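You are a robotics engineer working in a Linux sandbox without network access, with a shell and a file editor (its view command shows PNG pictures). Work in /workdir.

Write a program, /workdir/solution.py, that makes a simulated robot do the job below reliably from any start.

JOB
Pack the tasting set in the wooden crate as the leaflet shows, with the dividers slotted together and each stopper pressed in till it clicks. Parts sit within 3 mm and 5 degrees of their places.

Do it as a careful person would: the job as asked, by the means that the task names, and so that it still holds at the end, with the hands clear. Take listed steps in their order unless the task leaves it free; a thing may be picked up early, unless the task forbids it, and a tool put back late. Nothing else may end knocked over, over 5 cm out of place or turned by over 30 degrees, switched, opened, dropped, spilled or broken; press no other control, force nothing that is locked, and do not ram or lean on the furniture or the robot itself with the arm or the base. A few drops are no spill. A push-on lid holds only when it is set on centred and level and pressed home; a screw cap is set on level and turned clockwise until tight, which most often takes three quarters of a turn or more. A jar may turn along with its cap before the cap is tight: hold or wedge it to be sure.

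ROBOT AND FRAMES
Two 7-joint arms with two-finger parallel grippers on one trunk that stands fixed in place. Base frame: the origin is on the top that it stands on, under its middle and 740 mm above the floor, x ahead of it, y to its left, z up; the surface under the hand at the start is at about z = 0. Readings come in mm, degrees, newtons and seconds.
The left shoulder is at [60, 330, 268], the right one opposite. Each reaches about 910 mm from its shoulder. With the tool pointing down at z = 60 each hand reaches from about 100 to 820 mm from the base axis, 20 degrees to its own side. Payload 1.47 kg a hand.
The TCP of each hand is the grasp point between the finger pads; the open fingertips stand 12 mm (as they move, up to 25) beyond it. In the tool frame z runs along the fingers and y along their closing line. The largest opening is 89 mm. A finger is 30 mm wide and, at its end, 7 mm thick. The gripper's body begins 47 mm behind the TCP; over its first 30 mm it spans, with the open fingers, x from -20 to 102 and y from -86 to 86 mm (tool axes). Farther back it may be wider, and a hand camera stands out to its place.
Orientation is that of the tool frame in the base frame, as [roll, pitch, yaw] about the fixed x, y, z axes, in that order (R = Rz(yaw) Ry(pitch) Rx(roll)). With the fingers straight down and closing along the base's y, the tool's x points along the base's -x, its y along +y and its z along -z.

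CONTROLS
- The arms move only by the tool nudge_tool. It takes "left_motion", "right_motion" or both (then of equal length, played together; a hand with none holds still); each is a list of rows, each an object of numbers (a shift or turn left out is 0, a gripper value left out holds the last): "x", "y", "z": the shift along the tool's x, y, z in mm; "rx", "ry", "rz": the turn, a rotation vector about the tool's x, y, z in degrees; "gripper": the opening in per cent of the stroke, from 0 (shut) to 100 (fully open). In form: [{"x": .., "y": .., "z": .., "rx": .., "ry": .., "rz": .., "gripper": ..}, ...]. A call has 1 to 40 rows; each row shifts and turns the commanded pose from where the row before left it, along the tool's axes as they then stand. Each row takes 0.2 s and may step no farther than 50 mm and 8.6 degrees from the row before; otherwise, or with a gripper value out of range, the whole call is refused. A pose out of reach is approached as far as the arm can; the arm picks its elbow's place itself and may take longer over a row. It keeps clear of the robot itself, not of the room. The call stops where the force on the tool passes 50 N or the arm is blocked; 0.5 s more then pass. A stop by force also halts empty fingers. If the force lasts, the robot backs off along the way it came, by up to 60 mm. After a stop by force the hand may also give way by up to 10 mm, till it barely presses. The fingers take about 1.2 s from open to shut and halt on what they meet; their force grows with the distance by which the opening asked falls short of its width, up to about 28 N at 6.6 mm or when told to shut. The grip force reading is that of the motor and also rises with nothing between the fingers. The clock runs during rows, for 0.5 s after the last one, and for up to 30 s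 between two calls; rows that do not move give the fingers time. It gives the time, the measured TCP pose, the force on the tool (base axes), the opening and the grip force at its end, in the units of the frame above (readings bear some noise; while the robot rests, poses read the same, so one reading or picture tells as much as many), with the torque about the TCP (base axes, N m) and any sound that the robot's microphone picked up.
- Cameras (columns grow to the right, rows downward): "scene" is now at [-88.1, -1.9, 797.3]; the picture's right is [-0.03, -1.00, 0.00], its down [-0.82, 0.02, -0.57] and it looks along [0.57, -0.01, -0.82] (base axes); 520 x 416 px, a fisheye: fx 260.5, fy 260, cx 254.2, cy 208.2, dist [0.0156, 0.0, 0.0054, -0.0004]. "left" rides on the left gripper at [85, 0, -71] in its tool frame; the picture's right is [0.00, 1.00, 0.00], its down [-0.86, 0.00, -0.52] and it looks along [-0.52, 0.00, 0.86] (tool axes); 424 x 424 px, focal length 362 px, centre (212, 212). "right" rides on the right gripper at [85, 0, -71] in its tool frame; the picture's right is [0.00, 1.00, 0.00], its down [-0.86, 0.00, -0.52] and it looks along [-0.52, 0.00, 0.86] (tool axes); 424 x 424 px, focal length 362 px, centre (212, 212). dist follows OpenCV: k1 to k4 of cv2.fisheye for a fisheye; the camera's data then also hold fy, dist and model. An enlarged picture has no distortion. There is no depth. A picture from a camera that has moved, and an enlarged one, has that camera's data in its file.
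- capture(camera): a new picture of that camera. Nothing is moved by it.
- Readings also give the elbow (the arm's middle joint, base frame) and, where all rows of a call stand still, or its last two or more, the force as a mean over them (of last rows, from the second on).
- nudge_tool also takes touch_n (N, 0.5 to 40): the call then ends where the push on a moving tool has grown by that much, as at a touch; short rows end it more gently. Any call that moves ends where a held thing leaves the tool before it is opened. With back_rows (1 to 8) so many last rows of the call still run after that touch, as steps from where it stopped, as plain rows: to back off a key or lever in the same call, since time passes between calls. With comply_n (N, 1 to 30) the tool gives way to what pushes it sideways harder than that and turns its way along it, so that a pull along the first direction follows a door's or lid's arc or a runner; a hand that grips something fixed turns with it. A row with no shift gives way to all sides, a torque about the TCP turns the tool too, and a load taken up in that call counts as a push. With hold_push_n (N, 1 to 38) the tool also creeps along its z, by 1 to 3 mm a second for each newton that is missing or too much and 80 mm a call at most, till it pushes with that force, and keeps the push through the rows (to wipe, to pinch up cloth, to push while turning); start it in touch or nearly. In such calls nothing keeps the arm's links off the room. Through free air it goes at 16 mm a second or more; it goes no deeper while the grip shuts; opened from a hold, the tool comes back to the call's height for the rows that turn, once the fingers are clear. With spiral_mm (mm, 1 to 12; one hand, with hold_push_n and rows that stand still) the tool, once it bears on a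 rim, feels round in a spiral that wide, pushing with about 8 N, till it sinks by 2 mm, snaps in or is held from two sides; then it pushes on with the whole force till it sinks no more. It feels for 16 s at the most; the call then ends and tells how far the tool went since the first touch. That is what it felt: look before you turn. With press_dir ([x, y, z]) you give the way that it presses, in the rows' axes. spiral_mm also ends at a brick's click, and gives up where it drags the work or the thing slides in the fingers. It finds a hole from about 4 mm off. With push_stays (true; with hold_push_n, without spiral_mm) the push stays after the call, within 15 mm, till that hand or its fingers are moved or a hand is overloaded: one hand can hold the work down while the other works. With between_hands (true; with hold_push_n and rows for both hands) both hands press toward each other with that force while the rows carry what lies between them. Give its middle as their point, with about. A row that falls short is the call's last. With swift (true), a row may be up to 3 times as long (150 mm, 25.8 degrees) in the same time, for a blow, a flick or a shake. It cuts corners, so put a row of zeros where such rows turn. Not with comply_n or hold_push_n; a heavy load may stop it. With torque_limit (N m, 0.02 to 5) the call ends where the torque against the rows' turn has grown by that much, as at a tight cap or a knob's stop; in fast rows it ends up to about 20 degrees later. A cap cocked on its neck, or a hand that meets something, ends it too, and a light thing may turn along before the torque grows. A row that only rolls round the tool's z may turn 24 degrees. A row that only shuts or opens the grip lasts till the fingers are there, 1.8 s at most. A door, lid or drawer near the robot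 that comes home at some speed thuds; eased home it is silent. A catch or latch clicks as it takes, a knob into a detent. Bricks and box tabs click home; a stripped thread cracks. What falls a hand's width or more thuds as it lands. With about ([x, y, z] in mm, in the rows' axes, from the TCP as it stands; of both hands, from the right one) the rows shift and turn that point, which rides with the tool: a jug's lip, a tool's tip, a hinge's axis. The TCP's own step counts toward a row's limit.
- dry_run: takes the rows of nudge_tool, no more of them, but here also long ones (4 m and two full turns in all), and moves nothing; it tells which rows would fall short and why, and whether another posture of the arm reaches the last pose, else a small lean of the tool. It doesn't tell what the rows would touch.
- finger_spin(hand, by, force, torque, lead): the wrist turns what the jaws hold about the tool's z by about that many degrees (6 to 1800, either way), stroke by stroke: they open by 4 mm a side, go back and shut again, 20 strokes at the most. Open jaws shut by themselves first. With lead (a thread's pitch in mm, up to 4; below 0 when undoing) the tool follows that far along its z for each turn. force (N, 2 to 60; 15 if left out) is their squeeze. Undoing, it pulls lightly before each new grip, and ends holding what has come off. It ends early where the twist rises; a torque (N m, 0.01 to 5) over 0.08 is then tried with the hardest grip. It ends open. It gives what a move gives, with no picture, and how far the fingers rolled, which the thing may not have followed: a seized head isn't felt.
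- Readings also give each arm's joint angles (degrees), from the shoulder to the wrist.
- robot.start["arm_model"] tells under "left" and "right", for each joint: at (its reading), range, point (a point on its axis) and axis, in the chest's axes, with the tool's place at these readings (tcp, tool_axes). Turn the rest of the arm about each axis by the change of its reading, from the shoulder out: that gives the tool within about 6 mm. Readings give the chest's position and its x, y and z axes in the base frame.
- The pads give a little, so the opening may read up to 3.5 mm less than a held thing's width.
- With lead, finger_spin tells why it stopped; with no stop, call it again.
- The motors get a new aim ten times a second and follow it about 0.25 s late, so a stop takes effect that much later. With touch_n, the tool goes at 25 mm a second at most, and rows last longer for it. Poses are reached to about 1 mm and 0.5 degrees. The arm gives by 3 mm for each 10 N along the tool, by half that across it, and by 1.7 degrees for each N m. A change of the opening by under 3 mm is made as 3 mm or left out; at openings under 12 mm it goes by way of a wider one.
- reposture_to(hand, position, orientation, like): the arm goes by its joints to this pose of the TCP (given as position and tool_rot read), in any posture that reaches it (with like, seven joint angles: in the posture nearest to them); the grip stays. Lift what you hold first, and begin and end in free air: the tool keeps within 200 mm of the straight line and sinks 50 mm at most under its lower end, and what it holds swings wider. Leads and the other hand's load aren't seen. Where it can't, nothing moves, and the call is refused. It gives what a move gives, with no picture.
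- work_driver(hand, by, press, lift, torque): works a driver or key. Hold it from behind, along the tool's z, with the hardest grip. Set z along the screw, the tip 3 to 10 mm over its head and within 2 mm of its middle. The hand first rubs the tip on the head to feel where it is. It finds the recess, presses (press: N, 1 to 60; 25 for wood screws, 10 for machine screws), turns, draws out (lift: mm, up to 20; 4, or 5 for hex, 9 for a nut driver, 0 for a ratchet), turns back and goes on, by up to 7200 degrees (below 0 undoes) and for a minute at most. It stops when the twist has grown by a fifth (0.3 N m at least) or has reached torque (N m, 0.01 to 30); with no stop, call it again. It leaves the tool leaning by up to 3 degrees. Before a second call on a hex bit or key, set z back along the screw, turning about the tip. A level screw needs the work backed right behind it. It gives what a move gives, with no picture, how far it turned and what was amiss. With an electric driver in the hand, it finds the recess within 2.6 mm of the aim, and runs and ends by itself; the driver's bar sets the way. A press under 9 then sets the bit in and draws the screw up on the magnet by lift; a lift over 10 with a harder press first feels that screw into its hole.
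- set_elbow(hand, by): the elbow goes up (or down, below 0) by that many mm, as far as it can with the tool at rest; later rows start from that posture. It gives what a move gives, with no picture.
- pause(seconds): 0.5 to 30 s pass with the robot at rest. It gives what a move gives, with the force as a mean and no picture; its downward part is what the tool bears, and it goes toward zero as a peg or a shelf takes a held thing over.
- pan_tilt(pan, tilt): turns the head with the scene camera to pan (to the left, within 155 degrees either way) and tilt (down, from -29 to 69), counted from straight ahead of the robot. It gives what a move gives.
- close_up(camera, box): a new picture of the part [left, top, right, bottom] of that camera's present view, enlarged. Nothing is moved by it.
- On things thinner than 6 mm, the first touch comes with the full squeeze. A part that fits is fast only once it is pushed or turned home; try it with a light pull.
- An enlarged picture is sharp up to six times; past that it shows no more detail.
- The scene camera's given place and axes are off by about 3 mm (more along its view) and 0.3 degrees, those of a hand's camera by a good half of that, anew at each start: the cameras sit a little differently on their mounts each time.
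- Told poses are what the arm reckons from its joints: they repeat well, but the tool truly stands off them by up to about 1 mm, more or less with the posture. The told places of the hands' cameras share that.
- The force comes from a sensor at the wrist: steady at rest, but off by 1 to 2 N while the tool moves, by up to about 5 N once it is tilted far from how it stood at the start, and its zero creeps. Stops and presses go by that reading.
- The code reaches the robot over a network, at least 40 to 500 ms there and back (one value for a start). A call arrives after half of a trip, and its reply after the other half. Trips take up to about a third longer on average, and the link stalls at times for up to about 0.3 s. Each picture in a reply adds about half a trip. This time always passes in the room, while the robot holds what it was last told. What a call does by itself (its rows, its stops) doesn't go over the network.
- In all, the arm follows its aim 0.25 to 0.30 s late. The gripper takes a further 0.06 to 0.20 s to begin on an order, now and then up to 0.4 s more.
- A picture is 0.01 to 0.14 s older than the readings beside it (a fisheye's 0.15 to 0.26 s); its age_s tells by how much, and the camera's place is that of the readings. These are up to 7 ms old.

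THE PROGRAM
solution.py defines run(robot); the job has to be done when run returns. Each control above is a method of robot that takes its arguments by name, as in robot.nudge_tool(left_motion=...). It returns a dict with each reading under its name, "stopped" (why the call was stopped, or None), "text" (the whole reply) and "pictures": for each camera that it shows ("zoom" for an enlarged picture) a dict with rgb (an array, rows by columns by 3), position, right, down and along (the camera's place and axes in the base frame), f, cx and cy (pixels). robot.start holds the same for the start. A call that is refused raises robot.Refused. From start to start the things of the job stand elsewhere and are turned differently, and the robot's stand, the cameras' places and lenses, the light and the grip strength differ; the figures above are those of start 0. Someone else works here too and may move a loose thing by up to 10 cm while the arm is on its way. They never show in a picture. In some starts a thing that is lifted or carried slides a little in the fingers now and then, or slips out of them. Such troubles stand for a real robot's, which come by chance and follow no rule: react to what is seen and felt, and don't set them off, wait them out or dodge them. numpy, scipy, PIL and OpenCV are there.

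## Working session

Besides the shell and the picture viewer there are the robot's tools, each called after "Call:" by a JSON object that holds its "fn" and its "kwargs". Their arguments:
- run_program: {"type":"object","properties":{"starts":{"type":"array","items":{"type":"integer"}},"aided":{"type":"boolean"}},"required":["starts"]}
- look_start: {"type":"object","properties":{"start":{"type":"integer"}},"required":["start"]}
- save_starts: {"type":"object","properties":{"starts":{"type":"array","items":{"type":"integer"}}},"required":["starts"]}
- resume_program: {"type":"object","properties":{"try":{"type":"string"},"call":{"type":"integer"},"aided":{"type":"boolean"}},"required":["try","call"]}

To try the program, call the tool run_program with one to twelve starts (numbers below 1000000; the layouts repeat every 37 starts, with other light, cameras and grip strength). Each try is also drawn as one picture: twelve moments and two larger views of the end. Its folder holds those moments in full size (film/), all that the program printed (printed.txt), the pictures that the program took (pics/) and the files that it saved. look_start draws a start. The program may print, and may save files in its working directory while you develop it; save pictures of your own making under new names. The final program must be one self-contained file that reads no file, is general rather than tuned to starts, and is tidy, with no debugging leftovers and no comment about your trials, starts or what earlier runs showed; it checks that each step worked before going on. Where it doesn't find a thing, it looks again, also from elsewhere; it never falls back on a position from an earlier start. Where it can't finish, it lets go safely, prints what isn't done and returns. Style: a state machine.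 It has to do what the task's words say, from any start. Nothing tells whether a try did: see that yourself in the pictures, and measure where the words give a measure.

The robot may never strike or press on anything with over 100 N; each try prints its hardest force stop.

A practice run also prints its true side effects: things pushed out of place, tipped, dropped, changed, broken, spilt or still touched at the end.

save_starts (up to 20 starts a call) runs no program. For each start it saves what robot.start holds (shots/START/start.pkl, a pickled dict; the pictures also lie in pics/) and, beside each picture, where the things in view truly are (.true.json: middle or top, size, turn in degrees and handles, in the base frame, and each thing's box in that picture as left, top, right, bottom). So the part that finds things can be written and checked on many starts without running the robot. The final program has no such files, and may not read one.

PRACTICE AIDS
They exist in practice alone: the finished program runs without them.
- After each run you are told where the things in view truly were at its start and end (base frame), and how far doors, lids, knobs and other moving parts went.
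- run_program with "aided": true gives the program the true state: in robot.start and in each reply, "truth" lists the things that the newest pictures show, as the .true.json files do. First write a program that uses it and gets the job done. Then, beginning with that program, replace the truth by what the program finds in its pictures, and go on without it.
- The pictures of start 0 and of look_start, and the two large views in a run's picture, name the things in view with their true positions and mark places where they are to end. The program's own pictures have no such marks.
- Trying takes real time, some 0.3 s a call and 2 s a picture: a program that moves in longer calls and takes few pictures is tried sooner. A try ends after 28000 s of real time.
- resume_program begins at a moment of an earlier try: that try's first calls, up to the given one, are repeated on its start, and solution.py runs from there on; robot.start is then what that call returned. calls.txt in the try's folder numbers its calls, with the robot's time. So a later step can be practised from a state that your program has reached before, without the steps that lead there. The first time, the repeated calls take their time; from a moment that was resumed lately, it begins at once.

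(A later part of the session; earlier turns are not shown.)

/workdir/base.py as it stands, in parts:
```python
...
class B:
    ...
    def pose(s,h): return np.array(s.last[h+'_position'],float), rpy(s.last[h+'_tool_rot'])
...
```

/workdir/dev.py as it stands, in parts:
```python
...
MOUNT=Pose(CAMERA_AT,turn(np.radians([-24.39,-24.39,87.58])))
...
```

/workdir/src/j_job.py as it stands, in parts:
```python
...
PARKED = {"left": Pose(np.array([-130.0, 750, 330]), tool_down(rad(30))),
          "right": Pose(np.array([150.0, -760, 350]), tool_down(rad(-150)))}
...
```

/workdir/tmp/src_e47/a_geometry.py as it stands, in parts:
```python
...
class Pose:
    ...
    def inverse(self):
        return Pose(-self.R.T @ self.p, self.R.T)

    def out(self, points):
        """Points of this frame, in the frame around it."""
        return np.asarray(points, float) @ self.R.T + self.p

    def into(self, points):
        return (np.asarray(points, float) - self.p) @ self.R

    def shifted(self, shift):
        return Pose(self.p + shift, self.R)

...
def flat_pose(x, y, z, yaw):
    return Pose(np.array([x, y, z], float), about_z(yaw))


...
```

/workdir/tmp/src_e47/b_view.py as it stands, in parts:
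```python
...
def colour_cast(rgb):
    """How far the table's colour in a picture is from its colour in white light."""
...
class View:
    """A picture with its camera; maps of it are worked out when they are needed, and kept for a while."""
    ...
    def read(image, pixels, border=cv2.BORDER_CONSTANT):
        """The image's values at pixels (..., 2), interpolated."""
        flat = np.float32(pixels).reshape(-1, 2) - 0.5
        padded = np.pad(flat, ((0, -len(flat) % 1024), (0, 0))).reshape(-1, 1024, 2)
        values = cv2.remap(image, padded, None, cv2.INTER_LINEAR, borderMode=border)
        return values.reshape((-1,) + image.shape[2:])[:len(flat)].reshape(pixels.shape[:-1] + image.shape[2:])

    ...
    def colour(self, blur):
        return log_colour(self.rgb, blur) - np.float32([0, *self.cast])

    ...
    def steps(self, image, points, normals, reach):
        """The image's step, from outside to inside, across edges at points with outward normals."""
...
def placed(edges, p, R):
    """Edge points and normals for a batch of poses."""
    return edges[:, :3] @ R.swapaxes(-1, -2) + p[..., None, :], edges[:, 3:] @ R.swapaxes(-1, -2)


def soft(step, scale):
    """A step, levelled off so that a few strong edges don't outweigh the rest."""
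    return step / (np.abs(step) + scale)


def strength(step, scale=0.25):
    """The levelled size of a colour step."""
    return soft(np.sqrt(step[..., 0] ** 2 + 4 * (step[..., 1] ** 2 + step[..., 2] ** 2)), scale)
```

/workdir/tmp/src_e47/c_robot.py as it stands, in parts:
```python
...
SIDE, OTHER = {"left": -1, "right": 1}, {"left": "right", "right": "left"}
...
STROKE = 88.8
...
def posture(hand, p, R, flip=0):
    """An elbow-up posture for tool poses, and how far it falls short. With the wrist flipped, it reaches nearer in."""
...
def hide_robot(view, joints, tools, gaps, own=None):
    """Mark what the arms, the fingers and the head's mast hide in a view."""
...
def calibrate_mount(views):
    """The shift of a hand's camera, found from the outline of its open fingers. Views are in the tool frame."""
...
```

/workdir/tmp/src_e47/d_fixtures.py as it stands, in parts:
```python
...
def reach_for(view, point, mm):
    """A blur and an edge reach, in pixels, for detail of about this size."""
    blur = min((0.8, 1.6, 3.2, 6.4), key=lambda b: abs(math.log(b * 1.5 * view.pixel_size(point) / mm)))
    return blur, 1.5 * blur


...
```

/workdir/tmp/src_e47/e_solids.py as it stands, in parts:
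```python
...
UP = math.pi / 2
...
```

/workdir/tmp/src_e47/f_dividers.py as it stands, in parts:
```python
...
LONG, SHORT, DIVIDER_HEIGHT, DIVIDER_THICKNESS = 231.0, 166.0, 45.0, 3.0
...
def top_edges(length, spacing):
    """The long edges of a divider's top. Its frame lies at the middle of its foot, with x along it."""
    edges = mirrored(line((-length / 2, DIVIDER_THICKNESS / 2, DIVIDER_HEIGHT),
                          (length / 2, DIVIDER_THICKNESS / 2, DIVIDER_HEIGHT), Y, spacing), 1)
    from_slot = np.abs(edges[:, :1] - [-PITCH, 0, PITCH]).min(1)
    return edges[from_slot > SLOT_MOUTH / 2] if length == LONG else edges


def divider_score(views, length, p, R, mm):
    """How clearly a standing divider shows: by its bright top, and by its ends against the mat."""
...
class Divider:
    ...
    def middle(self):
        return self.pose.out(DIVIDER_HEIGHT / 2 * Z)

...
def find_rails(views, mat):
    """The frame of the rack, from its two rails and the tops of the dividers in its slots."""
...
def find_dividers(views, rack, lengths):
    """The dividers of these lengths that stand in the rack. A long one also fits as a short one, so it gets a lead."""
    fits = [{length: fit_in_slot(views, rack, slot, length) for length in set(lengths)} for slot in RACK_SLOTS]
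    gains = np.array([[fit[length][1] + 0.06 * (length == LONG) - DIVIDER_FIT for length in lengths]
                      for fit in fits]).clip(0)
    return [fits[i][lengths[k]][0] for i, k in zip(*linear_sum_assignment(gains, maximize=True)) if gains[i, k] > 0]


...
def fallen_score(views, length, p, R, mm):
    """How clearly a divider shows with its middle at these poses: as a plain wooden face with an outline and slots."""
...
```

View /workdir/tmp/m.png

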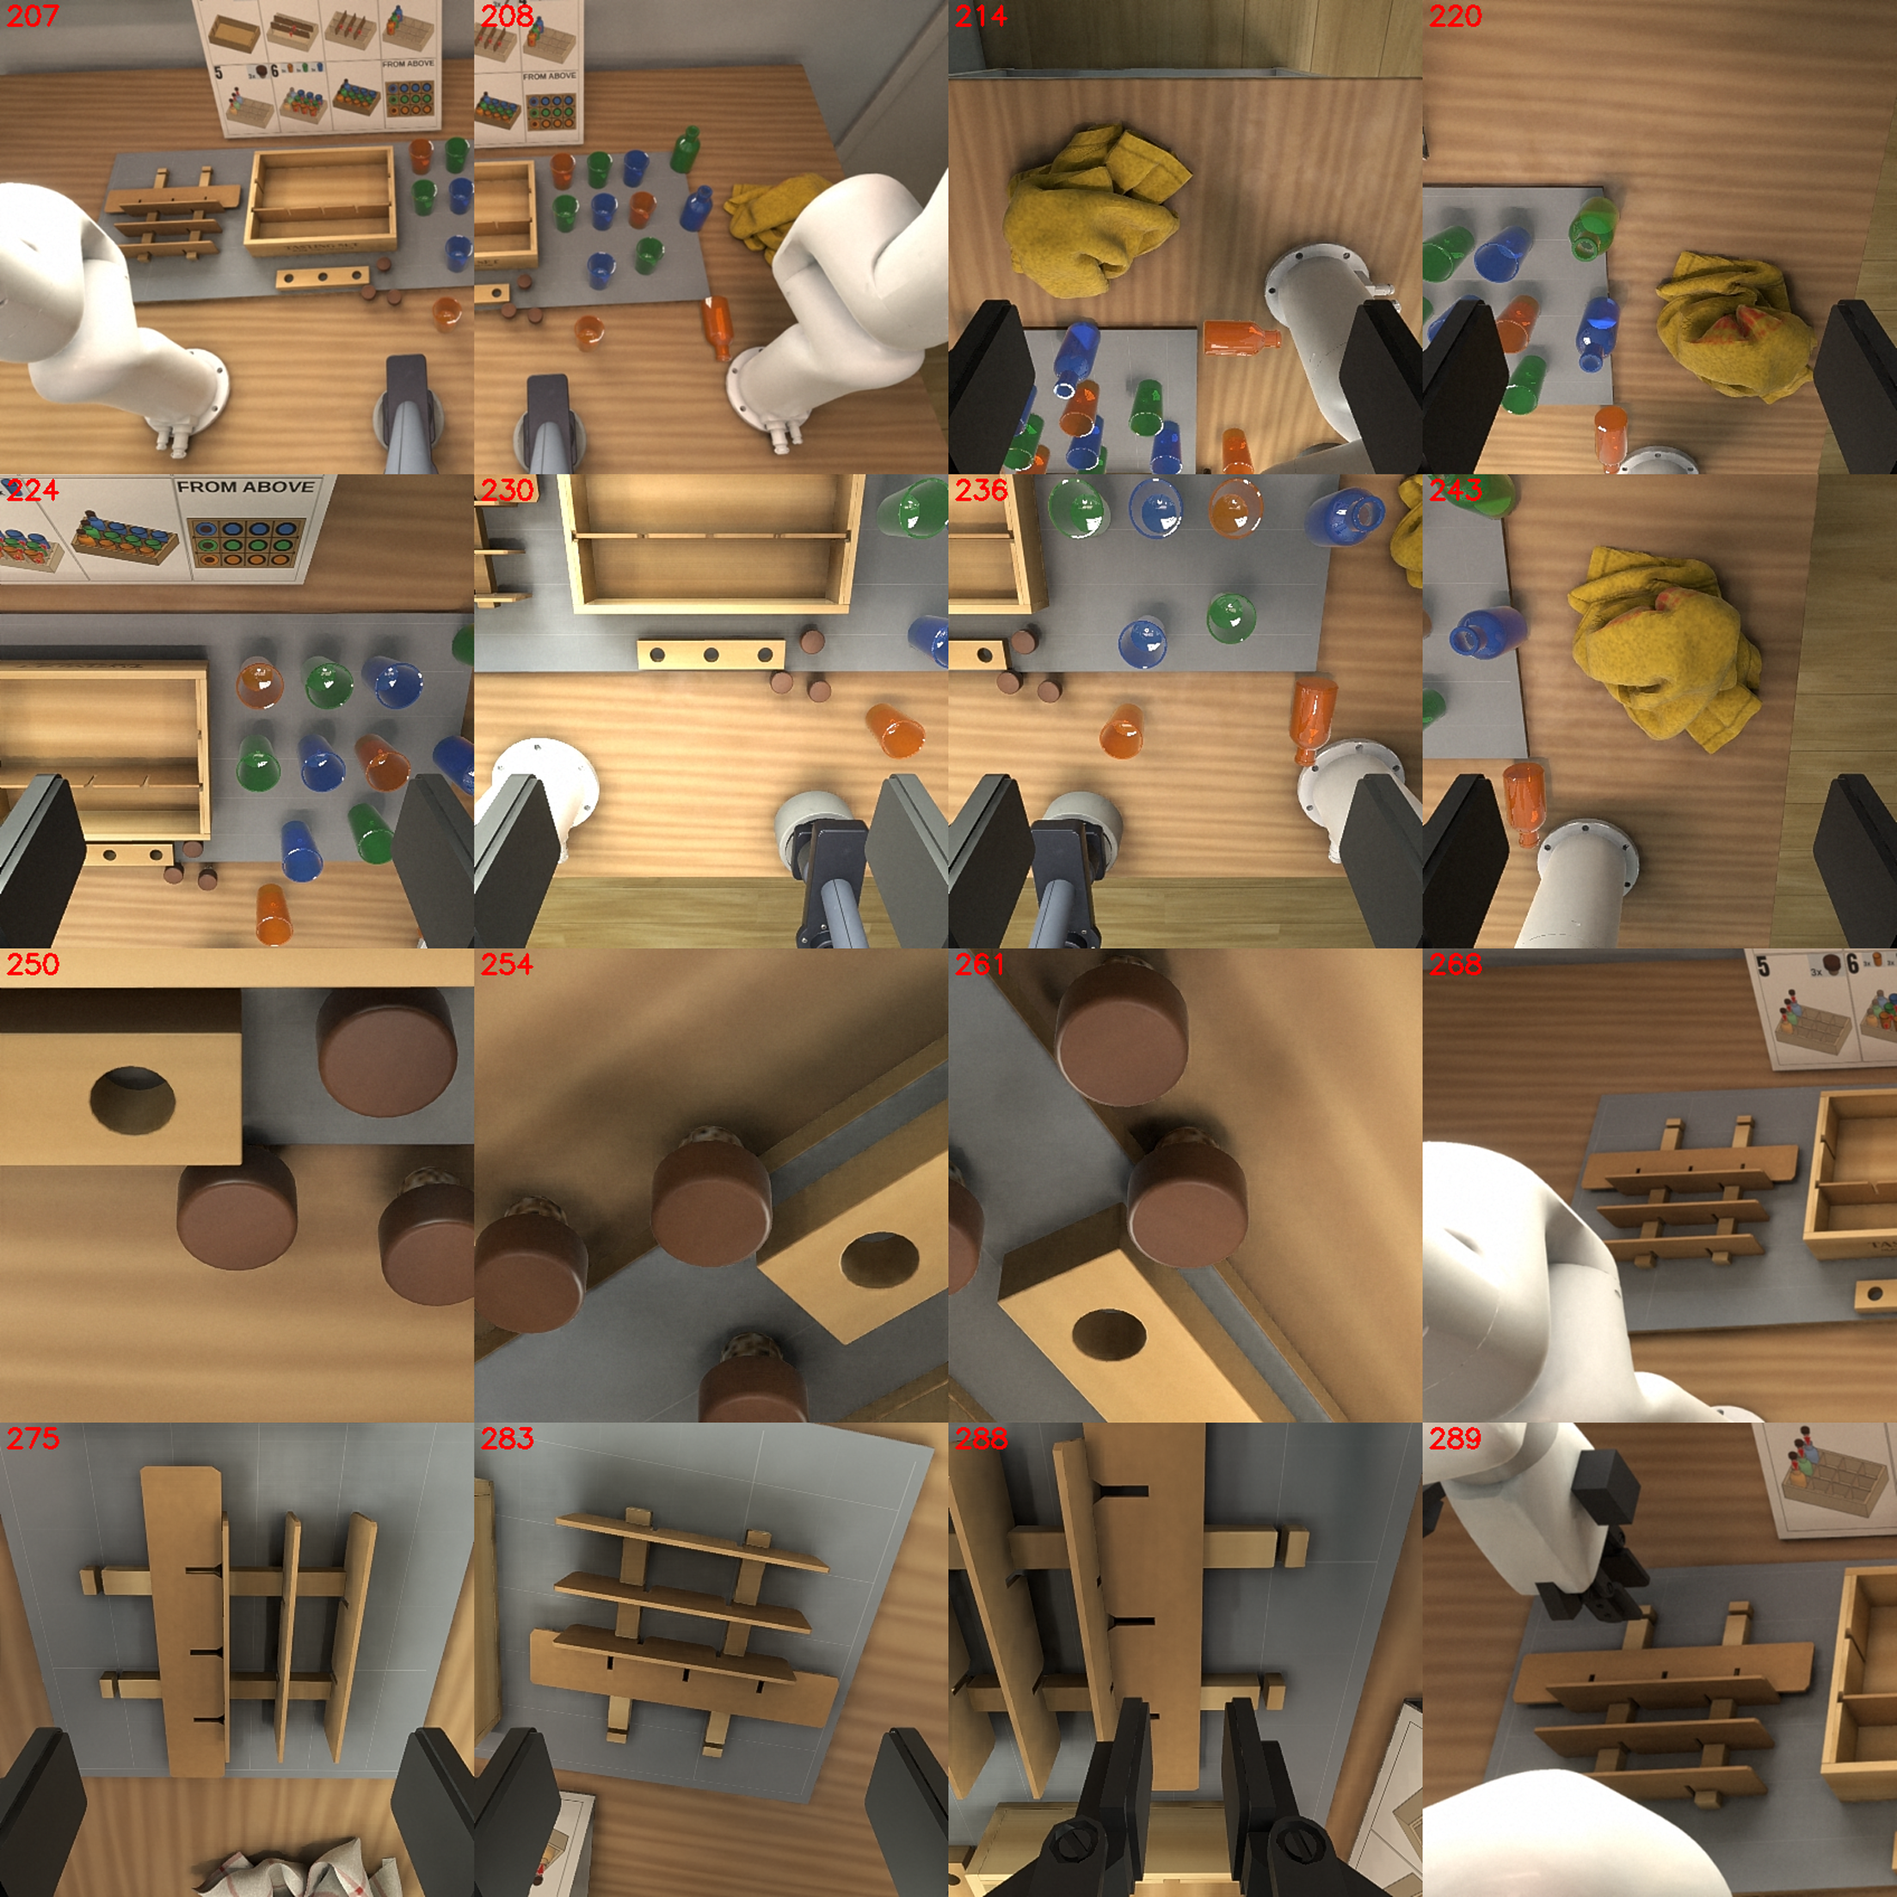

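```bash
cd /workdir && cat src/f_dividers.py; cat tmp/r233.out
```

```text
# ---------------------------------------------------------------- dividers

LONG, SHORT, DIVIDER_HEIGHT, DIVIDER_THICKNESS = 231.0, 166.0, 45.0, 3.0
SLOT_WIDTH, SLOT_MOUTH = 4.2, 10.0
RACK_AT = np.array([-265.0, 0, 0])       # about there, in the mat's frame
RAIL_HALF, RAIL_HEIGHT, RAIL_OFFSET, RACK_PITCH = np.array([8.0, 92.0]), 12.0, 40.0, 40.0
RACK_SLOTS = RACK_PITCH * np.arange(-2, 3)
RAIL_EDGES = mirrored(rectangle(RAIL_HALF, RAIL_HEIGHT, 4) + [RAIL_OFFSET, 0, 0, 0, 0, 0], 0)
DIVIDER_FIT = 0.2    # the score of a standing divider that is really there
FALLEN_FIT = 0.3     # and of a fallen one; twice that leaves no doubt


def top_edges(length, spacing):
    """The long edges of a divider's top. Its frame lies at the middle of its foot, with x along it."""
    edges = mirrored(line((-length / 2, DIVIDER_THICKNESS / 2, DIVIDER_HEIGHT),
                          (length / 2, DIVIDER_THICKNESS / 2, DIVIDER_HEIGHT), Y, spacing), 1)
    from_slot = np.abs(edges[:, :1] - [-PITCH, 0, PITCH]).min(1)
    return edges[from_slot > SLOT_MOUTH / 2] if length == LONG else edges


def divider_score(views, length, p, R, mm):
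    """How clearly a standing divider shows: by its bright top, and by its ends against the mat."""
    x, top = length / 2, DIVIDER_HEIGHT
    tips = mirrored(line((x, -1, top), (x, 1, top), X, 0.7), 0)
    ends = mirrored(line((x, 0, 8), (x, 0, top), X, 4), 0)
    return (0.6 * bright_steps(views, top_edges(length, 4 * max(mm, 2)), p, R, min(mm, 2))
            + 0.15 * bright_steps(views, tips, p, R, mm) - 0.25 * grey_steps(views, ends, p, R, mm))


@dataclass(eq=False)
class Divider:
    length: float
    pose: Pose
    fallen: bool = False

    def __str__(self):
        return "long divider" if self.length == LONG else "short divider"

    @property
    def p(self):
        return self.pose.p

    @property
    def middle(self):
        return self.pose.out(DIVIDER_HEIGHT / 2 * Z)

    def frames(self, _):
        return self.pose.R @ about_z(np.array([0, math.pi]))

    def moved(self, pose):
        return replace(self, pose=pose @ self.pose)

    def skin(self, margin=0.0):
        half = self.length / 2 + margin
        return self.pose.out(box_points((-half, half), (-margin, margin), (-margin, DIVIDER_HEIGHT + margin), 15))

    def distance(self, points):
        return box_distance(self.pose.into(points) - DIVIDER_HEIGHT / 2 * Z,
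                            np.array([self.length, DIVIDER_THICKNESS, DIVIDER_HEIGHT]) / 2)


def fit_divider(views, divider, sizes=(2.0, 0.8)):
    pose, value = fit_flat(lambda p, R, mm: divider_score(views, divider.length, p, R, mm),
                           as_row(divider.pose), MAT_TOP, sizes, 100)
    return replace(divider, pose=pose), value


def find_rails(views, mat):
    """The frame of the rack, from its two rails and the tops of the dividers in its slots."""
    tops = np.vstack([top_edges(SHORT, 16) + [0, slot, 0, 0, 0, 0] for slot in RACK_SLOTS])

    def score(p, R, mm):
        return bright_steps(views, RAIL_EDGES, p, R, mm) + 1.5 * bright_steps(views, tops, p, R, min(mm, 2))
    x, y, _ = mat.out(RACK_AT)
    row = grid_search(lambda rows: score(*flat_poses(rows, MAT_TOP), 3), x + np.arange(-45, 46, 1.5),
                      y + np.arange(-24, 25, 3), mat.yaw + np.radians([-1.5, 0, 1.5]))
    return fit_flat(score, row, MAT_TOP, (3, 1.5, 0.8), 90)[0]


def fit_in_slot(views, rack, slot, length):
    """The divider of this length that fits best in a slot of the rack, and its score."""
    def score(rows):
        return divider_score(views, length, rack.out(rows), np.tile(rack.R, (len(rows), 1, 1)), 3)
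    along, across, _ = grid_search(score, np.arange(-60, 61, 3.0), slot + np.arange(-4.5, 5, 1.5), [0.0])
    divider, value = fit_divider(views, Divider(length, rack @ flat_pose(along, across, 0, 0)))
    return divider, value * (abs(rack.into(divider.p)[1] - slot) < 7)


def find_dividers(views, rack, lengths):
    """The dividers of these lengths that stand in the rack. A long one also fits as a short one, so it gets a lead."""
    fits = [{length: fit_in_slot(views, rack, slot, length) for length in set(lengths)} for slot in RACK_SLOTS]
    gains = np.array([[fit[length][1] + 0.06 * (length == LONG) - DIVIDER_FIT for length in lengths]
                      for fit in fits]).clip(0)
    return [fits[i][lengths[k]][0] for i, k in zip(*linear_sum_assignment(gains, maximize=True)) if gains[i, k] > 0]


def shows_seated(view, divider):
    """Whether the top of a divider shows where it is when seated."""
    p = divider.p + np.arange(-2, 2.1, 0.5)[:, None] * divider.pose.R[:, 1]
    R = np.tile(divider.pose.R, (len(p), 1, 1))
    return bright_steps([view], top_edges(divider.length, 6), p, R, 1.5).max() > 0.3


@lru_cache(None)
def face_marks(length, spacing):
    """Around a divider's middle: its outline, the sides of its slots, and points all over its face."""
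    a, b = length / 2, DIVIDER_HEIGHT / 2
    slots, up = ([-PITCH, 0, PITCH], 1) if length == LONG else ([-PITCH / 2, PITCH / 2], -1)
    outline = [mirrored(line((5 - a, 0, b), (a - 5, 0, b), Z, spacing), 2),
               mirrored(line((a, 0, 6 - b), (a, 0, b - 6), X, spacing / 3), 0)]
    sides = [line((x + side * SLOT_WIDTH / 2, 0, 3 * up), (x + side * SLOT_WIDTH / 2, 0, 15 * up), -side * X, 4)
             for x in slots for side in (-1, 1)]
    face = [(x, 0, z * up) for x in np.linspace(10 - a, a - 10, round(length / spacing / 1.5)) for z in (-15, -5, 14)
            if z < 0 or np.abs(x - np.array(slots)).min() > 9]
    return np.vstack(outline), np.vstack(sides), np.array(face)


def fallen_score(views, length, p, R, mm):
    """How clearly a divider shows with its middle at these poses: as a plain wooden face with an outline and slots."""
    outline, slots, face = face_marks(length, 6 * max(mm, 1.5))
    total = 0
    for view in views:
        blur, reach = reach_for(view, p[0], mm)
        for edges, weight in [(outline, 1.0)] + [(slots, 0.6)] * (mm < 3):
            total = total + weight * strength(view.steps(view.colour(blur), *placed(edges, p, R), reach)).mean(1)
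        pixels = view.project(face @ R.swapaxes(-1, -2) + p[:, None])
        colour, grey, seen = (view.read(image, pixels)
                              for image in (view.colour(min(blur, 1.6)), view.greyness(blur), view.free))
        plain = (colour * seen[..., None]).sum(1, keepdims=True) / seen.sum(1).clip(1e-6)[:, None, None]
        total = total - ((0.6 * strength(colour - plain) + 0.5 * grey) * seen).mean(1)
    return total / len(views)


def fit_fallen(views, divider, shift, swing, sizes=(2.5, 1.5, 0.8)):
    """Fit a divider in any pose. It may shift by about each row of shift and swing by about each row of swing."""
    def poses(rows):
        return divider.middle + rows[:, :len(shift)] @ shift, turn(rows[:, len(shift):] @ swing) @ divider.pose.R
    row = np.zeros(len(shift) + len(swing))
    for k, mm in enumerate(sizes):
        def score(rows):
            return fallen_score(views, divider.length, *poses(rows), mm) - 0.003 * (rows ** 2).sum(1)
        row, value = maximise(score, row, np.full(len(row), 0.5 ** k), 8, 20 * len(row))
    (p,), (R,) = poses(row[None])
    seen = replace(divider, pose=Pose(p - DIVIDER_HEIGHT / 2 * R[:, 2], R))
    return seen, value / max(np.mean([view.sees(seen.skin()) for view in views]), 0.6)


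def row_poses(rows):
    """Places and turns for rows of x, y, z, roll, pitch and yaw."""
    return rows[:, :3], Rotation.from_euler("xyz", rows[:, 3:]).as_matrix()


def in_parts(function, rows):
    return np.concatenate([function(part) for part in np.array_split(rows, len(rows) // 4000 + 1)])


def come_to_rest(rows, length, solid_distance):
    """The rows of dividers' middles, each with the height and pitch at which it lies lowest on what is below it."""
    low, high, step = rows[:, :2].min(0) - length / 2 - 10, rows[:, :2].max(0) + length / 2 + 10, 4.0
    grid = np.stack(np.meshgrid(*map(np.arange, [*low, 1], [*high, RIM + 2], [step] * 3), indexing="ij"), -1)
    heights = (grid[..., 2] * (solid_distance(grid) < step / 2)).max(-1)
    along, pitches = np.linspace(-length / 2, length / 2, round(length / 7)), np.radians(np.arange(-36, 37, 2))[:, None]
    face = along[:, None, None] * X + np.linspace(-0.5, 0.5, 5)[:, None] * DIVIDER_HEIGHT * Z

    def rest(part):
        p, R = row_poses(part * [1, 1, 0, 1, 0, 1])
        points = p[:, None, None] + face @ R.swapaxes(1, 2)[:, None]
        i, k = np.moveaxis(np.round((points[..., :2] - low) / step).astype(int), -1, 0)
        profile = (heights[i, k] - points[..., 2]).max(-1)[:, None]
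        lifts = ((profile + along * np.tan(pitches)) * (np.abs(along) <= length / 2 * np.cos(pitches))).max(-1)
        return np.column_stack([p[:, :2], lifts.min(1), part[:, 3], pitches[lifts.argmin(1), 0], part[:, 5]])
    return in_parts(rest, rows)


def search_fallen(views, near, solid_distance, attempt):
    """The best pose of a divider that has fallen near there: many are drawn, and the best unlike ones are refined."""
    rng, count, length = np.random.default_rng(attempt), 120000, near.length
    scatter = rng.normal(0, rng.choice([35, 80], (count, 1)), (count, 2)).clip(-160, 160)
    rows = np.column_stack([near.middle[:2] + scatter, rng.uniform(3, RIM + 15, count), rng.uniform(-UP, UP, count),
                            rng.normal(0, rng.choice([0.08, 0.3], count)),
                            rng.normal(near.pose.yaw, rng.choice([0.15, 0.9], count))])
    rows[count // 3:] = come_to_rest(rows[count // 3:], length, solid_distance)      # the others may be wedged
    body, scale = face_marks(length, 16)[0], np.array([1, 1, 1, 18, length / 2, length / 2])

    def merit(part):
        p, R = row_poses(part)
        misfit = np.abs(solid_distance(placed(body, p, R)[0]).min(1) - DIVIDER_THICKNESS / 2)     # sunk in, or afloat
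        return fallen_score(views, length, p, R, mm) - 0.015 * (misfit - mm / 2).clip(0)
    for mm, kept, apart in ((8, 3000, 10), (6, 1500, 10), (4, 600, 10), (2.5, 200, 10), (2, 60, 10), (1.5, 4, 40)):
        rows = rows[np.argsort(-in_parts(merit, rows))]
        best = rows[np.sort(np.unique(np.round(rows * scale / apart), axis=0, return_index=True)[1])[:kept]]
        if mm == 4:     # from here on its slots count, so it is also tried one slot farther and upside down
            along = np.pad(PITCH * row_poses(best[:100])[1][:, :, 0], ((0, 0), (0, 3)))
            best = np.vstack([best, best[:100] + along, best[:100] - along])
            best = np.vstack([best, best + [0, 0, 0, math.pi, 0, 0]])
        rows = np.vstack([best, rng.normal(np.repeat(best, 6, 0), 0.6 * mm / scale)])
    fits = [fit_fallen(views, Divider(length, Pose(p - DIVIDER_HEIGHT / 2 * R[:, 2], R), True),
                       R.T * [[4], [2], [2]], R.T * [[rad(6)], [rad(1)], [rad(1)]]) for p, R in zip(*row_poses(best))]
    return max(fits, key=lambda fit: fit[1])


DIVIDER_SEATS = ([Divider(LONG, flat_pose(0, y, CRATE_FLOOR, 0)) for y in (PITCH / 2, -PITCH / 2)]
                 + [Divider(SHORT, flat_pose(x, 0, CRATE_FLOOR, math.pi / 2)) for x in (0, PITCH, -PITCH)])


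def grid_edges(seats):
    """The edges of the crate's rim and of the dividers that sit in it."""
    tops = [np.hstack(placed(top_edges(seat.length, 7), seat.pose.p, seat.pose.R)) for seat in seats]
    return np.vstack([CRATE_EDGES, *tops])
```

```bash
cd /workdir && cat tmp/r233.out; grep -n "def bright_steps" -B2 -A22 src/d_fixtures.py; grep -n "find_dividers\|find_rack\|DIVIDERS\|rack" devtail.py; grep -h "RACK\|dividers" runs/048_start257/log.txt | head; cat dev.py | head -40
```

```text
45-
46-
47:def bright_steps(views, edges, p, R, mm):
48-    """How clearly these edges show as those of a bright, flat top."""
49-    points, normals = placed(edges, p, R)
50-    total = 0
51-    for view in views:
52-        blur, reach = reach_for(view, p[0], mm)
53-        step = view.steps(view.colour(blur), points, normals, reach)
54-        total = total + (0.5 * strength(step) + 0.5 * soft(step[..., 0], 0.25)).mean(1)
55-    return total / len(views)
56-
57-
58-def fit_flat(score, start, z, sizes, arm):
59-    """Fit x, y and yaw from coarse to fine; arm is the thing's half length."""
60-    for mm in sizes:
61-        start, value = maximise(lambda rows: score(*flat_poses(rows, z), mm), start, [mm, mm, mm / arm], 6, 60)
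62-    return flat_pose(start[0], start[1], z, start[2]), value
63-
64-
65-def as_row(pose):
66-    return [pose.p[0], pose.p[1], pose.yaw]
67-
68-
69-MAT_EDGES = rectangle(MAT_HALF, MAT_TOP, 40)
52:    for n in 'begin survey take_stock find_rack find_fallen hand_over withdraw choose take carry seat_divider seat_solid seat_stopper set_down drag push centre tamp_divider press_stopper find_askew review recover'.split():
60:    hook(G,'find_dividers',lambda r,*a,**k: rec.log('  rack',[d(x) for x in r]))
126:        if kind[0]=='rack': a.move(h,[t.shifted([kind[1],0,0]),Pose(t.p+[kind[1],0,kind[2]-70],turn(rad(kind[3])*Y)@t.R)],15.)
import sys,glob,time; sys.path.insert(0,'/workdir')
from tools import *
for _f in sorted(glob.glob(__import__('os').environ.get('SRC','/workdir/src')+'/*.py')): exec(compile(open(_f).read(),_f,'exec'))
np.set_printoptions(precision=1,suppress=True,linewidth=170)
def tool(d,h): return Pose(np.array(d[h+'_position']),Rotation.from_euler('xyz',d[h+'_tool_rot'],degrees=True).as_matrix())
def hide(v,st,own=None): hide_robot(v,{h:np.radians(st[h+'_joint angles']) for h in SIDE},{h:tool(st,h) for h in SIDE},{h:st[h+'_finger_gap'] for h in SIDE},own)
MOUNT=Pose(CAMERA_AT,turn(np.radians([-24.39,-24.39,87.58])))
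def dataset(s):
    r='009_start%d'%s; V={}
    for h,names in (('right','ABCD'),('left','RK')):
        C={n:P(r,n) for n in names}; cast=np.median([colour_cast(c['rgb']) for c in C.values()],0)
        vs=[View(c,cast) for c in C.values()]
        for v in vs: v.pose=MOUNT
        sh,q=calibrate_mount(vs)
        for n,v in zip(names,vs):
            v.pose=tool(C[n]['state'],h)@MOUNT.shifted(sh); hide(v,C[n]['state'],h); V[n]=v
    cast=colour_cast(P(r,'SR')['rgb'])
    for n in ('SL','SR'):
        c=P(r,n); V[n]=View(c,cast); hide(V[n],c['state'])
    return V
def draw(v,pts,col=(255,0,0),im=None,k=2):
    if im is None:
        im=cv2.resize(v.rgb,None,fx=k,fy=k,interpolation=cv2.INTER_CUBIC); fr=cv2.resize(v.free,None,fx=k,fy=k)<.5; im[fr]=im[fr]//2+np.uint8([60,0,60])
    for u in v.project(np.reshape(pts,(-1,3))):
        if abs(u).max()<1e4: cv2.circle(im,tuple((u*k).astype(int)),0 if k<2 else 1,col,-1)
    return im

_DS=None
def cached_dataset(s):
    global _DS
    if _DS is None: _DS=pickle.load(open('/workdir/tmp/ds.pkl','rb'))
    V={}
    for n,d in _DS[s].items():
        v=View(dict(rgb=d['rgb'],position=d['p'],right=d['R'][:,0],down=d['R'][:,1],along=d['R'][:,2],f=d['f'],cx=d['centre'][0],cy=d['centre'][1]),d['cast']); v.free=d['free'].copy(); V[n]=v
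    return V
```

```bash
cd /workdir && cat tmp/r233.out; grep -n "class Eyes" -A90 src/*.py | cut -d- -f3- | cut -c1-140; sed -n 20,75p devtail.py | cut -c1-260; ls runs | tail -100 | tr '\n' ' '
```

```text
src/i_arm.py:137:class Eyes:
    def __init__(self, robot, arms):
        self.robot, self.arms = robot, arms
        self.plain = dict(robot.start["pictures"])       # each camera's last picture that was not enlarged
        self.casts = {camera: np.zeros(2) for camera in self.plain}
        self.mounts = {hand: arms.tool(hand).inverse() @ View(self.plain[hand]).pose for hand in SIDE}
        self.head = None
        self.correction = None                           # of the scene camera's pose, as the head now stands

    def turn_head(self, pan, tilt):
        if self.head != (pan, tilt):
            self.head, self.correction = (pan, tilt), None
            self.arms.readings = self.robot.pan_tilt(pan=pan, tilt=tilt)
            self.arms.rest()
            self.shoot("scene")

    def shoot(self, camera, at=None, half=0.0):
        """Take a picture; with a point, an enlarged one that reaches about that far around it."""
        if at is None:
            picture = self.plain[camera] = self.robot.capture(camera=camera)["pictures"][camera]
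        else:
            plain = View(self.plain[camera])
            if camera in SIDE:
                plain.pose = self.arms.tool(camera) @ self.mounts[camera]
            size = np.array(plain.free.shape[::-1], float)
            reach = min(half * plain.f / dist(at, plain.pose.p), size.min() / 2)
            centre = plain.project(at).clip(reach, size - reach)
            box = [*map(float, centre - reach), *map(float, centre + reach)]
            picture = self.robot.close_up(camera=camera, box=box)["pictures"]["zoom"]
        readers = self.arms.joints, self.arms.tool, self.arms.gap
        return Shot(camera, picture, *({hand: read(hand) for hand in SIDE} for read in readers))

    def develop(self, shot):
        view = View(shot.picture, self.casts[shot.camera])
        if shot.camera in SIDE:
            view.pose = shot.tools[shot.camera] @ self.mounts[shot.camera]
        elif self.correction:
            view.pose = self.correction @ view.pose
        hide_robot(view, shot.joints, shot.tools, shot.gaps, shot.camera)
        return view

    def look(self, camera, at=None, half=0.0):
        return self.develop(self.shoot(camera, at, half))

    def calibrate(self, shots):
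        """Learn a camera's colour cast and, for a hand with open fingers, its true place; gives the views."""
        camera = shots[0].camera
        self.casts[camera] = np.median([colour_cast(shot.picture["rgb"]) for shot in shots], axis=0)
        if camera in SIDE:
            views = [View(shot.picture, self.casts[camera]) for shot in shots]
            for view in views:
                view.pose = self.mounts[camera]
            self.mounts[camera] = self.mounts[camera].shifted(calibrate_mount(views)[0])
        return [self.develop(shot) for shot in shots]
            if name=='dry_run' and 'every row is in reach' not in r['text']: s.log('  DRY',r['text'][:300].replace('\n',' '))
            if name=='reposture_to': s.log('  REPOSTURE',kw['hand'])
            if 'heard' in r.get('text',''): s.log('  ',[l for l in r['text'].split('\n') if 'heard' in l])
            return r
        return call
LAST=[0]
def instrument(rec,job):
    G=globals()
    def near(x):
        name=str(x).replace('glass','shot glass')
        p=x.p+(22.5*Z if isinstance(x,Divider) else 0)
        c=[t for t in rec.truth or [] if t['name']==name]
        if not c: return ''
        t=min(c,key=lambda t:dist(t['centre'],p)); return 'err %s tilt %s'%(p-t['centre'],t.get('tilt'))
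    def d(x): return '%s %s'%(x,x.p)+(' yaw %.1f'%np.degrees(x.pose.yaw) if isinstance(x,Divider) else ' ax %s'%np.round(x.axis,2).tolist())
    def hook(owner,name,after):
        f=owner[name] if isinstance(owner,dict) else getattr(owner,name); f=getattr(f,'orig',f)
        def g(*a,**k):
            r=f(*a,**k); after(r,*a,**k); return r
        g.__name__=name; g.orig=f
        if isinstance(owner,dict): owner[name]=g
        else: setattr(owner,name,g)
    def state(name):
        f=getattr(job,name)
        def g():
            rec.log('STATE',name,'cpu %.0f'%time.process_time())
            if OPT.get('stop')==name: return None
            if name=='recover' and job.troubles>OPT.get('most',4): return None
            try: return f()
            except Trouble as e: rec.log('TROUBLE',name,e); raise
            except Exception: rec.log('TROUBLE BUG',traceback.format_exc()); print('BUG'); raise
        g.__name__=name; setattr(job,name,g)
    for n in 'begin survey take_stock find_rack find_fallen hand_over withdraw choose take carry seat_divider seat_solid seat_stopper set_down drag push centre tamp_divider press_stopper find_askew review recover'.split():
        if hasattr(job,n): state(n)
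    import sys
    caller=lambda: sys._getframe(3).f_code.co_name
    hook(G,'fit_crate',lambda r,*a,**k: (r[1]<0.4 or caller()!='sight_crate' or any(dist(t['centre'][:2],r[0].p[:2])>1.3 for t in rec.truth or [] if 'crate' in t['name'])) and rec.log('  crate',caller(),r[0].p[:2],'%.1f q%.2f'%(np.degrees(r[0].yaw),r[1]),[np.a
    hook(G,'find_mat',lambda r,*a,**k: rec.log('  mat',r[0].p[:2],'q%.2f'%r[1]))
    DV=[]; hook(G,'fit_divider',lambda r,*a,**k: DV.append(round(r[1],2)))
    hook(job,'find_again',lambda r,x: isinstance(x,Divider) and not x.fallen and rec.log('  div',d(r),'q',DV[-2:],near(r)))
    hook(G,'find_dividers',lambda r,*a,**k: rec.log('  rack',[d(x) for x in r]))
    hook(G,'fit_solid',lambda r,v,x,*a,**k: not LAST.__setitem__(0,r[1]) and caller() not in ('settle','sight_packed') and caller()!='sight_grasp' and sys._getframe(3).f_code.co_name!='take_stock' and rec.log('  fit',caller(),d(r[0]),'moved',r[0].p-x.p,'%.0fde
    hook(job,'identify',lambda r,v,sure,*a: rec.log('  identify',len(v),'views; unseen',[(s.name,c) for s,c in job.world.unseen()],*['\n      %s q%.2f %s'%(d(x),x.fit,near(x)) for x in job.world.loose if x not in sure]))
    def dv(x): return '%s mid %s tilt %.0f along %s %s'%(x,x.middle,np.degrees(np.arccos(x.pose.R[2,2])),x.pose.R[:,0].round(2).tolist(),min(['%05.1f true %s tilt %s'%(dist(t['centre'],x.middle),t['centre'],t.get('tilt')) for t in rec.truth or [] if t['name']=
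    hook(G,'search_fallen',lambda r,*a: rec.log('  fallen',dv(r[0]),'q%.2f'%r[1]))
    hook(G,'fit_fallen',lambda r,v,x,*a: caller()!='max' and sys._getframe(2).f_code.co_name!='<genexpr>' and rec.log('  refit',dv(r[0]),'by',r[0].middle-x.middle,'%.0fdeg q%.2f'%(np.degrees(x.pose.angle_to(r[0].pose)),r[1])))
    def rescue(p,thing,goal): rec.log('  rescue',p and '%s w%.0f c%.0f/%.0f/%.0f tool %s z %s way %s'%(p.hand,p.grasp.width,p.grasp.cost,p.pick.cost,p.put.cost,p.pick.pose.p,p.pick.pose.R[:,2].round(2).tolist(),p.pick.way))
    hook(job.planner,'rescue_plan',rescue); hook(job.planner,'push_plan',rescue)
    hook(job,'feel_along',lambda r,*a: sys._getframe(2).f_code.co_name=='seize' and rec.log('  felt %.1f'%r))
    def askew(r):
        for i,x in enumerate(job.world.loose):
            if x.shape is STOPPER and dist(x.p,[220.5,36.5,19.3])<6 and not job.world.seated: job.world.loose[i]=replace(x,p=np.array([220,31.4,15.3]),axis=unit(np.array([.07,.03,1]))); rec.log('FAKED')
    if OPT.get('askew'): hook(job,'take_stock',askew)
    if OPT.get('ends'):
        pf=job.plan_for; done=set(); dg=G['drag_grasps']
        def plan_for(options):
038_start170 038_start171 038_start172 038_start173 039_start174 039_start176 039_start177 039_start179 039_start180 039_start182 039_start184 039_start210 040_start185 040_start187 040_start188 040_start189 040_start190 040_start194 040_start195 040_start196 041_start172 041_start185 041_start186 041_start187 041_start190 041_start191 041_start192 041_start193 042_start197 042_start198 042_start199 042_start200 042_start201 042_start206 042_start207 042_start212 043_start198 043_start214 043_start215 043_start217 043_start218 043_start220 043_start221 043_start247 044_start217 044_start222 044_start223 044_start224 044_start225 044_start226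 044_start227 044_start228 045_start229 045_start230 045_start231 045_start232 045_start233 045_start234 045_start235 045_start236 046_start237 046_start238 046_start239 046_start240 046_start241 046_start242 046_start243 046_start244 047_start245 047_start246 047_start248 047_start249 047_start250 047_start251 047_start252 047_start253 048_start245 048_start254 048_start255 048_start256 048_start257 048_start258 048_start259 048_start260 049_start261 049_start262 049_start263 049_start264 049_start265 049_start266 050_start264 050_start267 051_start268 051_start269 051_start270 051_start271 051_start272 051_start273 051_start274 051_start275 
```

```bash
cd /workdir && cat > tmp/rk.py <<'EOF'
exec(open('/workdir/dev.py').read())
import json,os,re
def metas(run):
    fs=sorted(glob.glob('/workdir/runs/%s/pics/*.json'%run),key=lambda f:int(os.path.basename(f).split('_')[0]))
    return [f for f in fs if 'true' not in f]
def load(f):
    d=json.load(open(f)); d['rgb']=np.array(Image.open(f[:-5]+'.png').convert('RGB')); return d
PQ={h:posture(h,PARKED[h].p,PARKED[h].R)[0] for h in SIDE}
def sets(run):
    fs=metas(run); out=[]
    for a,b,c in zip(fs,fs[1:],fs[2:]):
        if a.endswith('zoom.json') and b.endswith('left.json') and c.endswith('left.json'):
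            B,C=json.load(open(b)),json.load(open(c))
            if abs(B['position'][2]-275)<6 and abs(C['position'][2]-300)<6: out.append((a,b,c))
    return out
def views(s):
    ps=[load(f) for f in s[1:]]; cast=np.median([colour_cast(p['rgb']) for p in ps],0); vs=[View(p,cast) for p in ps]
    ts=[v.pose@MOUNT.inverse() for v in vs]
    for v in vs: v.pose=MOUNT
    sh=calibrate_mount(vs)[0]
    for v,t in zip(vs,ts):
        v.pose=t@MOUNT.shifted(sh); hide_robot(v,dict(PQ,left=posture('left',t.p,t.R)[0]),dict(PARKED,left=t),dict(left=STROKE,right=STROKE),'left')
    p=load(s[0]); v=View(p,colour_cast(p['rgb'])); hide_robot(v,PQ,PARKED,dict(left=STROKE,right=STROKE),'scene')
    return [v]+vs
def ridge(views,d):
    e=top_edges(d.length,8); out=[]
    for v in views:
        pts,nr=placed(e,d.p[None],d.pose.R[None]); blur,reach=reach_for(v,d.p,0.8)
        st=v.steps(v.colour(blur),pts,nr,reach)[0]; n=len(e)//2
        s=0.5*strength(st)+0.5*soft(st[:,0],0.25)
        out.append((s[:n].mean(),s[n:].mean()))
    return np.array(out)
if __name__=='__main__':
  np.set_printoptions(precision=2,suppress=True,linewidth=170)
  for run in sys.argv[1:]:
    S=sets(run)
    for s in S[:4]:
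        V=views(s); c=V[1].pose.p; guess=np.array([c[0],c[1]+125,0.]); 
        mat=flat_pose(guess[0],guess[1]-265,0,-UP)
        rack=find_rails(V,mat)
        ds=find_dividers(V,rack,[LONG,LONG,SHORT,SHORT,SHORT])
        print(run,os.path.basename(s[1]),rack.p.round(0))
        for d in ds:
            q=divider_score(V,d.length,d.p[None],d.pose.R[None],0.8)[0]
            f=[fallen_score([v],d.length,d.middle[None],d.pose.R[None],1.5)[0] for v in V]
            print('   ',d,rack.into(d.p).round(0),'q%.2f'%q,'each',np.array([divider_score([v],d.length,d.p[None],d.pose.R[None],0.8)[0] for v in V]),'face',np.array(f),'ridge',ridge(V,d).ravel())
EOF
time python3 tmp/rk.py 051_start271 051_start269 051_start272 2>&1 | tail -60; cat tmp/r233.out
```

```text
051_start271 130_left.json [363. 390.   9.]
    short divider [  0. -80.   0.] q0.48 each [0.38 0.53 0.53] face [0.23 0.56 0.49] ridge [0.55 0.54 0.5  0.63 0.71 0.67]
    short divider [  0. -40.   0.] q0.52 each [0.43 0.53 0.6 ] face [0.49 0.31 0.76] ridge [0.59 0.72 0.58 0.68 0.69 0.76]
    short divider [ 0. -0.  0.] q0.54 each [0.45 0.53 0.65] face [0.51 0.13 0.82] ridge [0.58 0.71 0.74 0.72 0.76 0.74]
    long divider [-8. 40.  0.] q0.49 each [0.39 0.53 0.54] face [0.48 0.35 0.78] ridge [0.53 0.65 0.65 0.66 0.7  0.68]
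    long divider [-8. 80.  0.] q0.38 each [0.3  0.47 0.37] face [0.55 0.58 0.72] ridge [0.29 0.65 0.53 0.64 0.43 0.58]
051_start271 275_left.json [362. 391.   9.]
    short divider [  0. -80.   0.] q0.49 each [0.43 0.52 0.5 ] face [0.37 0.56 0.49] ridge [0.61 0.59 0.47 0.62 0.71 0.66]
    short divider [  0. -40.   0.] q0.53 each [0.47 0.51 0.59] face [0.51 0.32 0.77] ridge [0.62 0.72 0.58 0.67 0.69 0.75]
    short divider [ 1. -2.  0.] q0.44 each [0.34 0.52 0.45] face [0.47 0.11 0.69] ridge [0.39 0.72 0.65 0.71 0.58 0.75]
051_start271 370_left.json [362. 390.   9.]
    short divider [  0. -80.   0.] q0.48 each [0.39 0.54 0.5 ] face [0.25 0.56 0.52] ridge [0.56 0.53 0.49 0.6  0.69 0.65]
    short divider [  0. -40.   0.] q0.54 each [0.48 0.52 0.6 ] face [0.52 0.3  0.78] ridge [0.63 0.72 0.59 0.67 0.67 0.76]
    short divider [ 1. -2.  0.] q0.44 each [0.35 0.52 0.46] face [0.45 0.11 0.7 ] ridge [0.42 0.72 0.66 0.7  0.59 0.75]
051_start271 466_left.json [362. 391.   9.]
    short divider [  1. -80.   0.] q0.49 each [0.42 0.54 0.52] face [0.33 0.56 0.52] ridge [0.62 0.59 0.5  0.61 0.7  0.66]
    short divider [  1. -40.   0.] q0.53 each [0.48 0.51 0.61] face [0.5  0.31 0.78] ridge [0.63 0.72 0.59 0.67 0.68 0.76]
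    short divider [ 1. -2.  0.] q0.44 each [0.35 0.52 0.47] face [0.49 0.13 0.69] ridge [0.39 0.72 0.65 0.7  0.58 0.75]
051_start269 129_left.json [316. 340.   9.]
    short divider [  0. -80.   0.] q0.37 each [0.08 0.54 0.49] face [0.   0.6  0.54] ridge [0.02 0.17 0.63 0.52 0.66 0.6 ]
    short divider [  0. -40.   0.] q0.40 each [0.09 0.54 0.56] face [0.05 0.33 0.81] ridge [0.03 0.15 0.69 0.56 0.58 0.69]
    short divider [ 0. -0.  0.] q0.42 each [0.13 0.5  0.62] face [0.08 0.17 0.84] ridge [0.09 0.19 0.74 0.6  0.64 0.68]
    long divider [-8. 40.  0.] q0.37 each [0.15 0.48 0.48] face [0.25 0.36 0.77] ridge [0.09 0.17 0.61 0.55 0.56 0.61]
    long divider [-8. 80.  0.] q0.30 each [0.16 0.42 0.3 ] face [0.3  0.56 0.71] ridge [0.01 0.28 0.42 0.58 0.23 0.58]
051_start269 369_left.json [315. 340.   9.]
    short divider [ -1. -41.   0.] q0.38 each [0.1  0.51 0.52] face [0.08 0.31 0.76] ridge [0.03 0.16 0.66 0.52 0.61 0.59]
    short divider [1. 0. 0.] q0.39 each [0.11 0.49 0.56] face [0.04 0.14 0.86] ridge [0.02 0.27 0.68 0.6  0.54 0.67]
051_start272 145_left.json [315. 340.   9.]
    short divider [  1. -80.   0.] q0.41 each [0.17 0.52 0.52] face [0.47 0.52 0.5 ] ridge [0.01 0.15 0.37 0.69 0.72 0.72]
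    short divider [  1. -40.   0.] q0.46 each [0.26 0.51 0.62] face [0.63 0.31 0.83] ridge [0.02 0.23 0.48 0.73 0.71 0.79]
    short divider [ 1. -0.  0.] q0.51 each [0.28 0.56 0.69] face [0.62 0.2  0.88] ridge [0.02 0.24 0.72 0.74 0.78 0.79]
    long divider [-7. 40.  0.] q0.47 each [0.24 0.58 0.6 ] face [0.59 0.35 0.82] ridge [0.02 0.21 0.7  0.75 0.75 0.77]
    long divider [-8. 80.  0.] q0.39 each [0.21 0.53 0.43] face [0.67 0.7  0.8 ] ridge [0.02 0.23 0.58 0.76 0.48 0.69]
Trouble in state take: the fingers met something on their way to the blue bottle
stopped: end 378
[('blue glass', array([ 356.7, -205.6,   39. ]), array([0., 0., 1.])), ('blue glass', array([ 178.5, -162.9,   30. ]), array([0., 0., 1.])), ('blue glass', array([ 554.8, -271.9,   19.6]), array([ 1. , -0. ,  0.1])), ('green glass', array([ 207.3, -326.5,   39. ]), array([0., 0., 1.])), ('green glass', array([ 331.7, -135.5,   39. ]), array([0., 0., 1.])), ('green glass', array([ 444. , -204.9,   39. ]), array([0., 0., 1.])), ('orange bottle', array([ 297.9, -446.5,   26. ]), array([ 0.1, -1. ,  0.1])), ('orange glass', array([ 376.1, -291.6,   39. ]), array([0., 0., 1.])), ('orange glass', array([ 420.2, -135.7,   39. ]), array([0., 0., 1.])), ('orange glass', array([ 126.8, -239.8,   30. ]), array([0., 0., 1.])), ('stopper', array([226.4,  85. ,  24. ]), array([0., 0., 1.])), ('stopper', array([226.5,  30. ,  24. ]), array([0., 0., 1.])), ('stopper', array([ 190.5, -108.9,   12. ]), array([0., 0., 1.]))]
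plan [ 3.4  0.  11.2] [ 1.   0.  -0.3] [ 371.2 -442.1   35.4] 52.0
z 9
 -496 #############...........#.###.
 -490 ..##########...........##.###.
 -484 .....#.#.###...........#..###.
 -478 ..........##..........####.##.
 -472 ..........##...........###.##.
 -466 ........................##.##.
 -460 ........................##.##.
 -454 ..............................
 -448 .................#............
 -442 ................##............
 -436 ..............................
 -430 ..............................
 -424 ..............................
 -418 ..............................
 -412 ..............................
z 21
 -496 .###########.............###..
 -490 ...####..#.#...........#.###..
 -484 ......#..##.............####..
 -478 ..........#.............####..
 -472 ..........#............#.###..
 -466 ........................#.##..
 -460 ..........................##..
 -454 ..............................
 -448 ..............................
 -442 ..............................
 -436 ..............................
 -430 ..............................
 -424 ..............................
 -418 ..............................
 -412 ..............................
z 33
 -496 .##########............###....
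 -490 ....###..##............###....
 -484 ......#..#..............##....
 -478 ........................##....
 -472 ........................###...
 -466 ........................###...
 -460 ..............................
 -454 ..............................
 -448 ..............................
 -442 ..............................
 -436 ..............................
 -430 ..............................
 -424 ..............................
 -418 ..............................
 -412 ..............................
z 45
 -496 ...######..............#......
 -490 ......####............###.....
 -484 .......#..............##......
 -478 ......##..............###.....
 -472 ....................#.###.....
 -466 ....................#..#......
 -460 ..............................
 -454 ..............................
 -448 ..............................
 -442 ................#.............
 -436 ................#.............
 -430 ................#.............
 -424 ..............................
 -418 ..............................
 -412 ..............................
z 57
 -496 ....###.......................
 -490 .....####.............#.......
 -484 ......##.............##.......
 -478 ......##.............#........
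 -472 .......................#......
 -466 .....................#........
 -460 ..............................
 -454 ..............................
 -448 .................#............
 -442 ................##............
 -436 ................##............
 -430 ................#.............
 -424 ..............................
 -418 ..............................
 -412 ..............................
20
z 9
 -496 #################.....#######.
 -490 ..###############.....#######.
 -484 .....#.#.########.#...#######.
 -478 ..........#######.#...#######.
 -472 ..........#####..##....######.
 -466 ............###.#.......######
 -460 ...........######.......######
 -454 ...........#.####.........#...
 -448 ...........###.##.............
 -442 ...........###.##.............
 -436 ............##................
 -430 ..............................
 -424 ..............................
 -418 ..............................
 -412 ..............................
z 21
 -496 .#################...#######..
 -490 ...####..#.#######.....#####..
 -484 ......#..#########.....#####..
 -478 ..........########.....######.
 -472 ..........########.....######.
 -466 ...........#####........#####.
 -460 ............####.........###..
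 -454 ............####..............
 -448 ............####..............
 -442 ............####..............
 -436 ..............................
 -430 ..............................
 -424 ..............................
 -418 ..............................
 -412 ..............................
z 33
 -496 .##########################...
 -490 ....###..#########.....####...
 -484 ......#..##########.....####..
 -478 ..........#########.....####..
 -472 ...........########.....####..
 -466 ...........#######......###...
 -460 .............####.............
 -454 ............####..............
 -448 ............####..............
 -442 ............#.................
 -436 ..............................
 -430 ..............................
 -424 ..............................
 -418 ..............................
 -412 ..............................
z 45
 -496 ...######.##########.#####....
 -490 ......##############.#####....
 -484 .......#..#########.#..#.##...
 -478 ......##..###########..####...
 -472 ...........########.#..####...
 -466 ............#######.#..#......
 -460 ............######............
 -454 .............###..............
 -448 ................#.............
 -442 ...............##.............
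 -436 ...............##.............
 -430 ...............##.............
 -424 ..............................
 -418 ..............................
 -412 ..............................
z 57
 -496 ....###..################.....
 -490 .....####.###########.####....
 -484 ......##..##########.#####....
 -478 ......##...###########.##.....
 -472 ...........#########...##.....
 -466 ............#######...........
 -460 ............###...............
 -454 ................##............
 -448 ................##............
 -442 ................##............
 -436 ................##............
 -430 ................#.............
 -424 ..............................
 -418 ..............................
 -412 ..............................
[ 216. -622.    3.] [ 426. -430.   63.]
real	0m8.149s
user	0m7.640s
sys	0m0.307s
```

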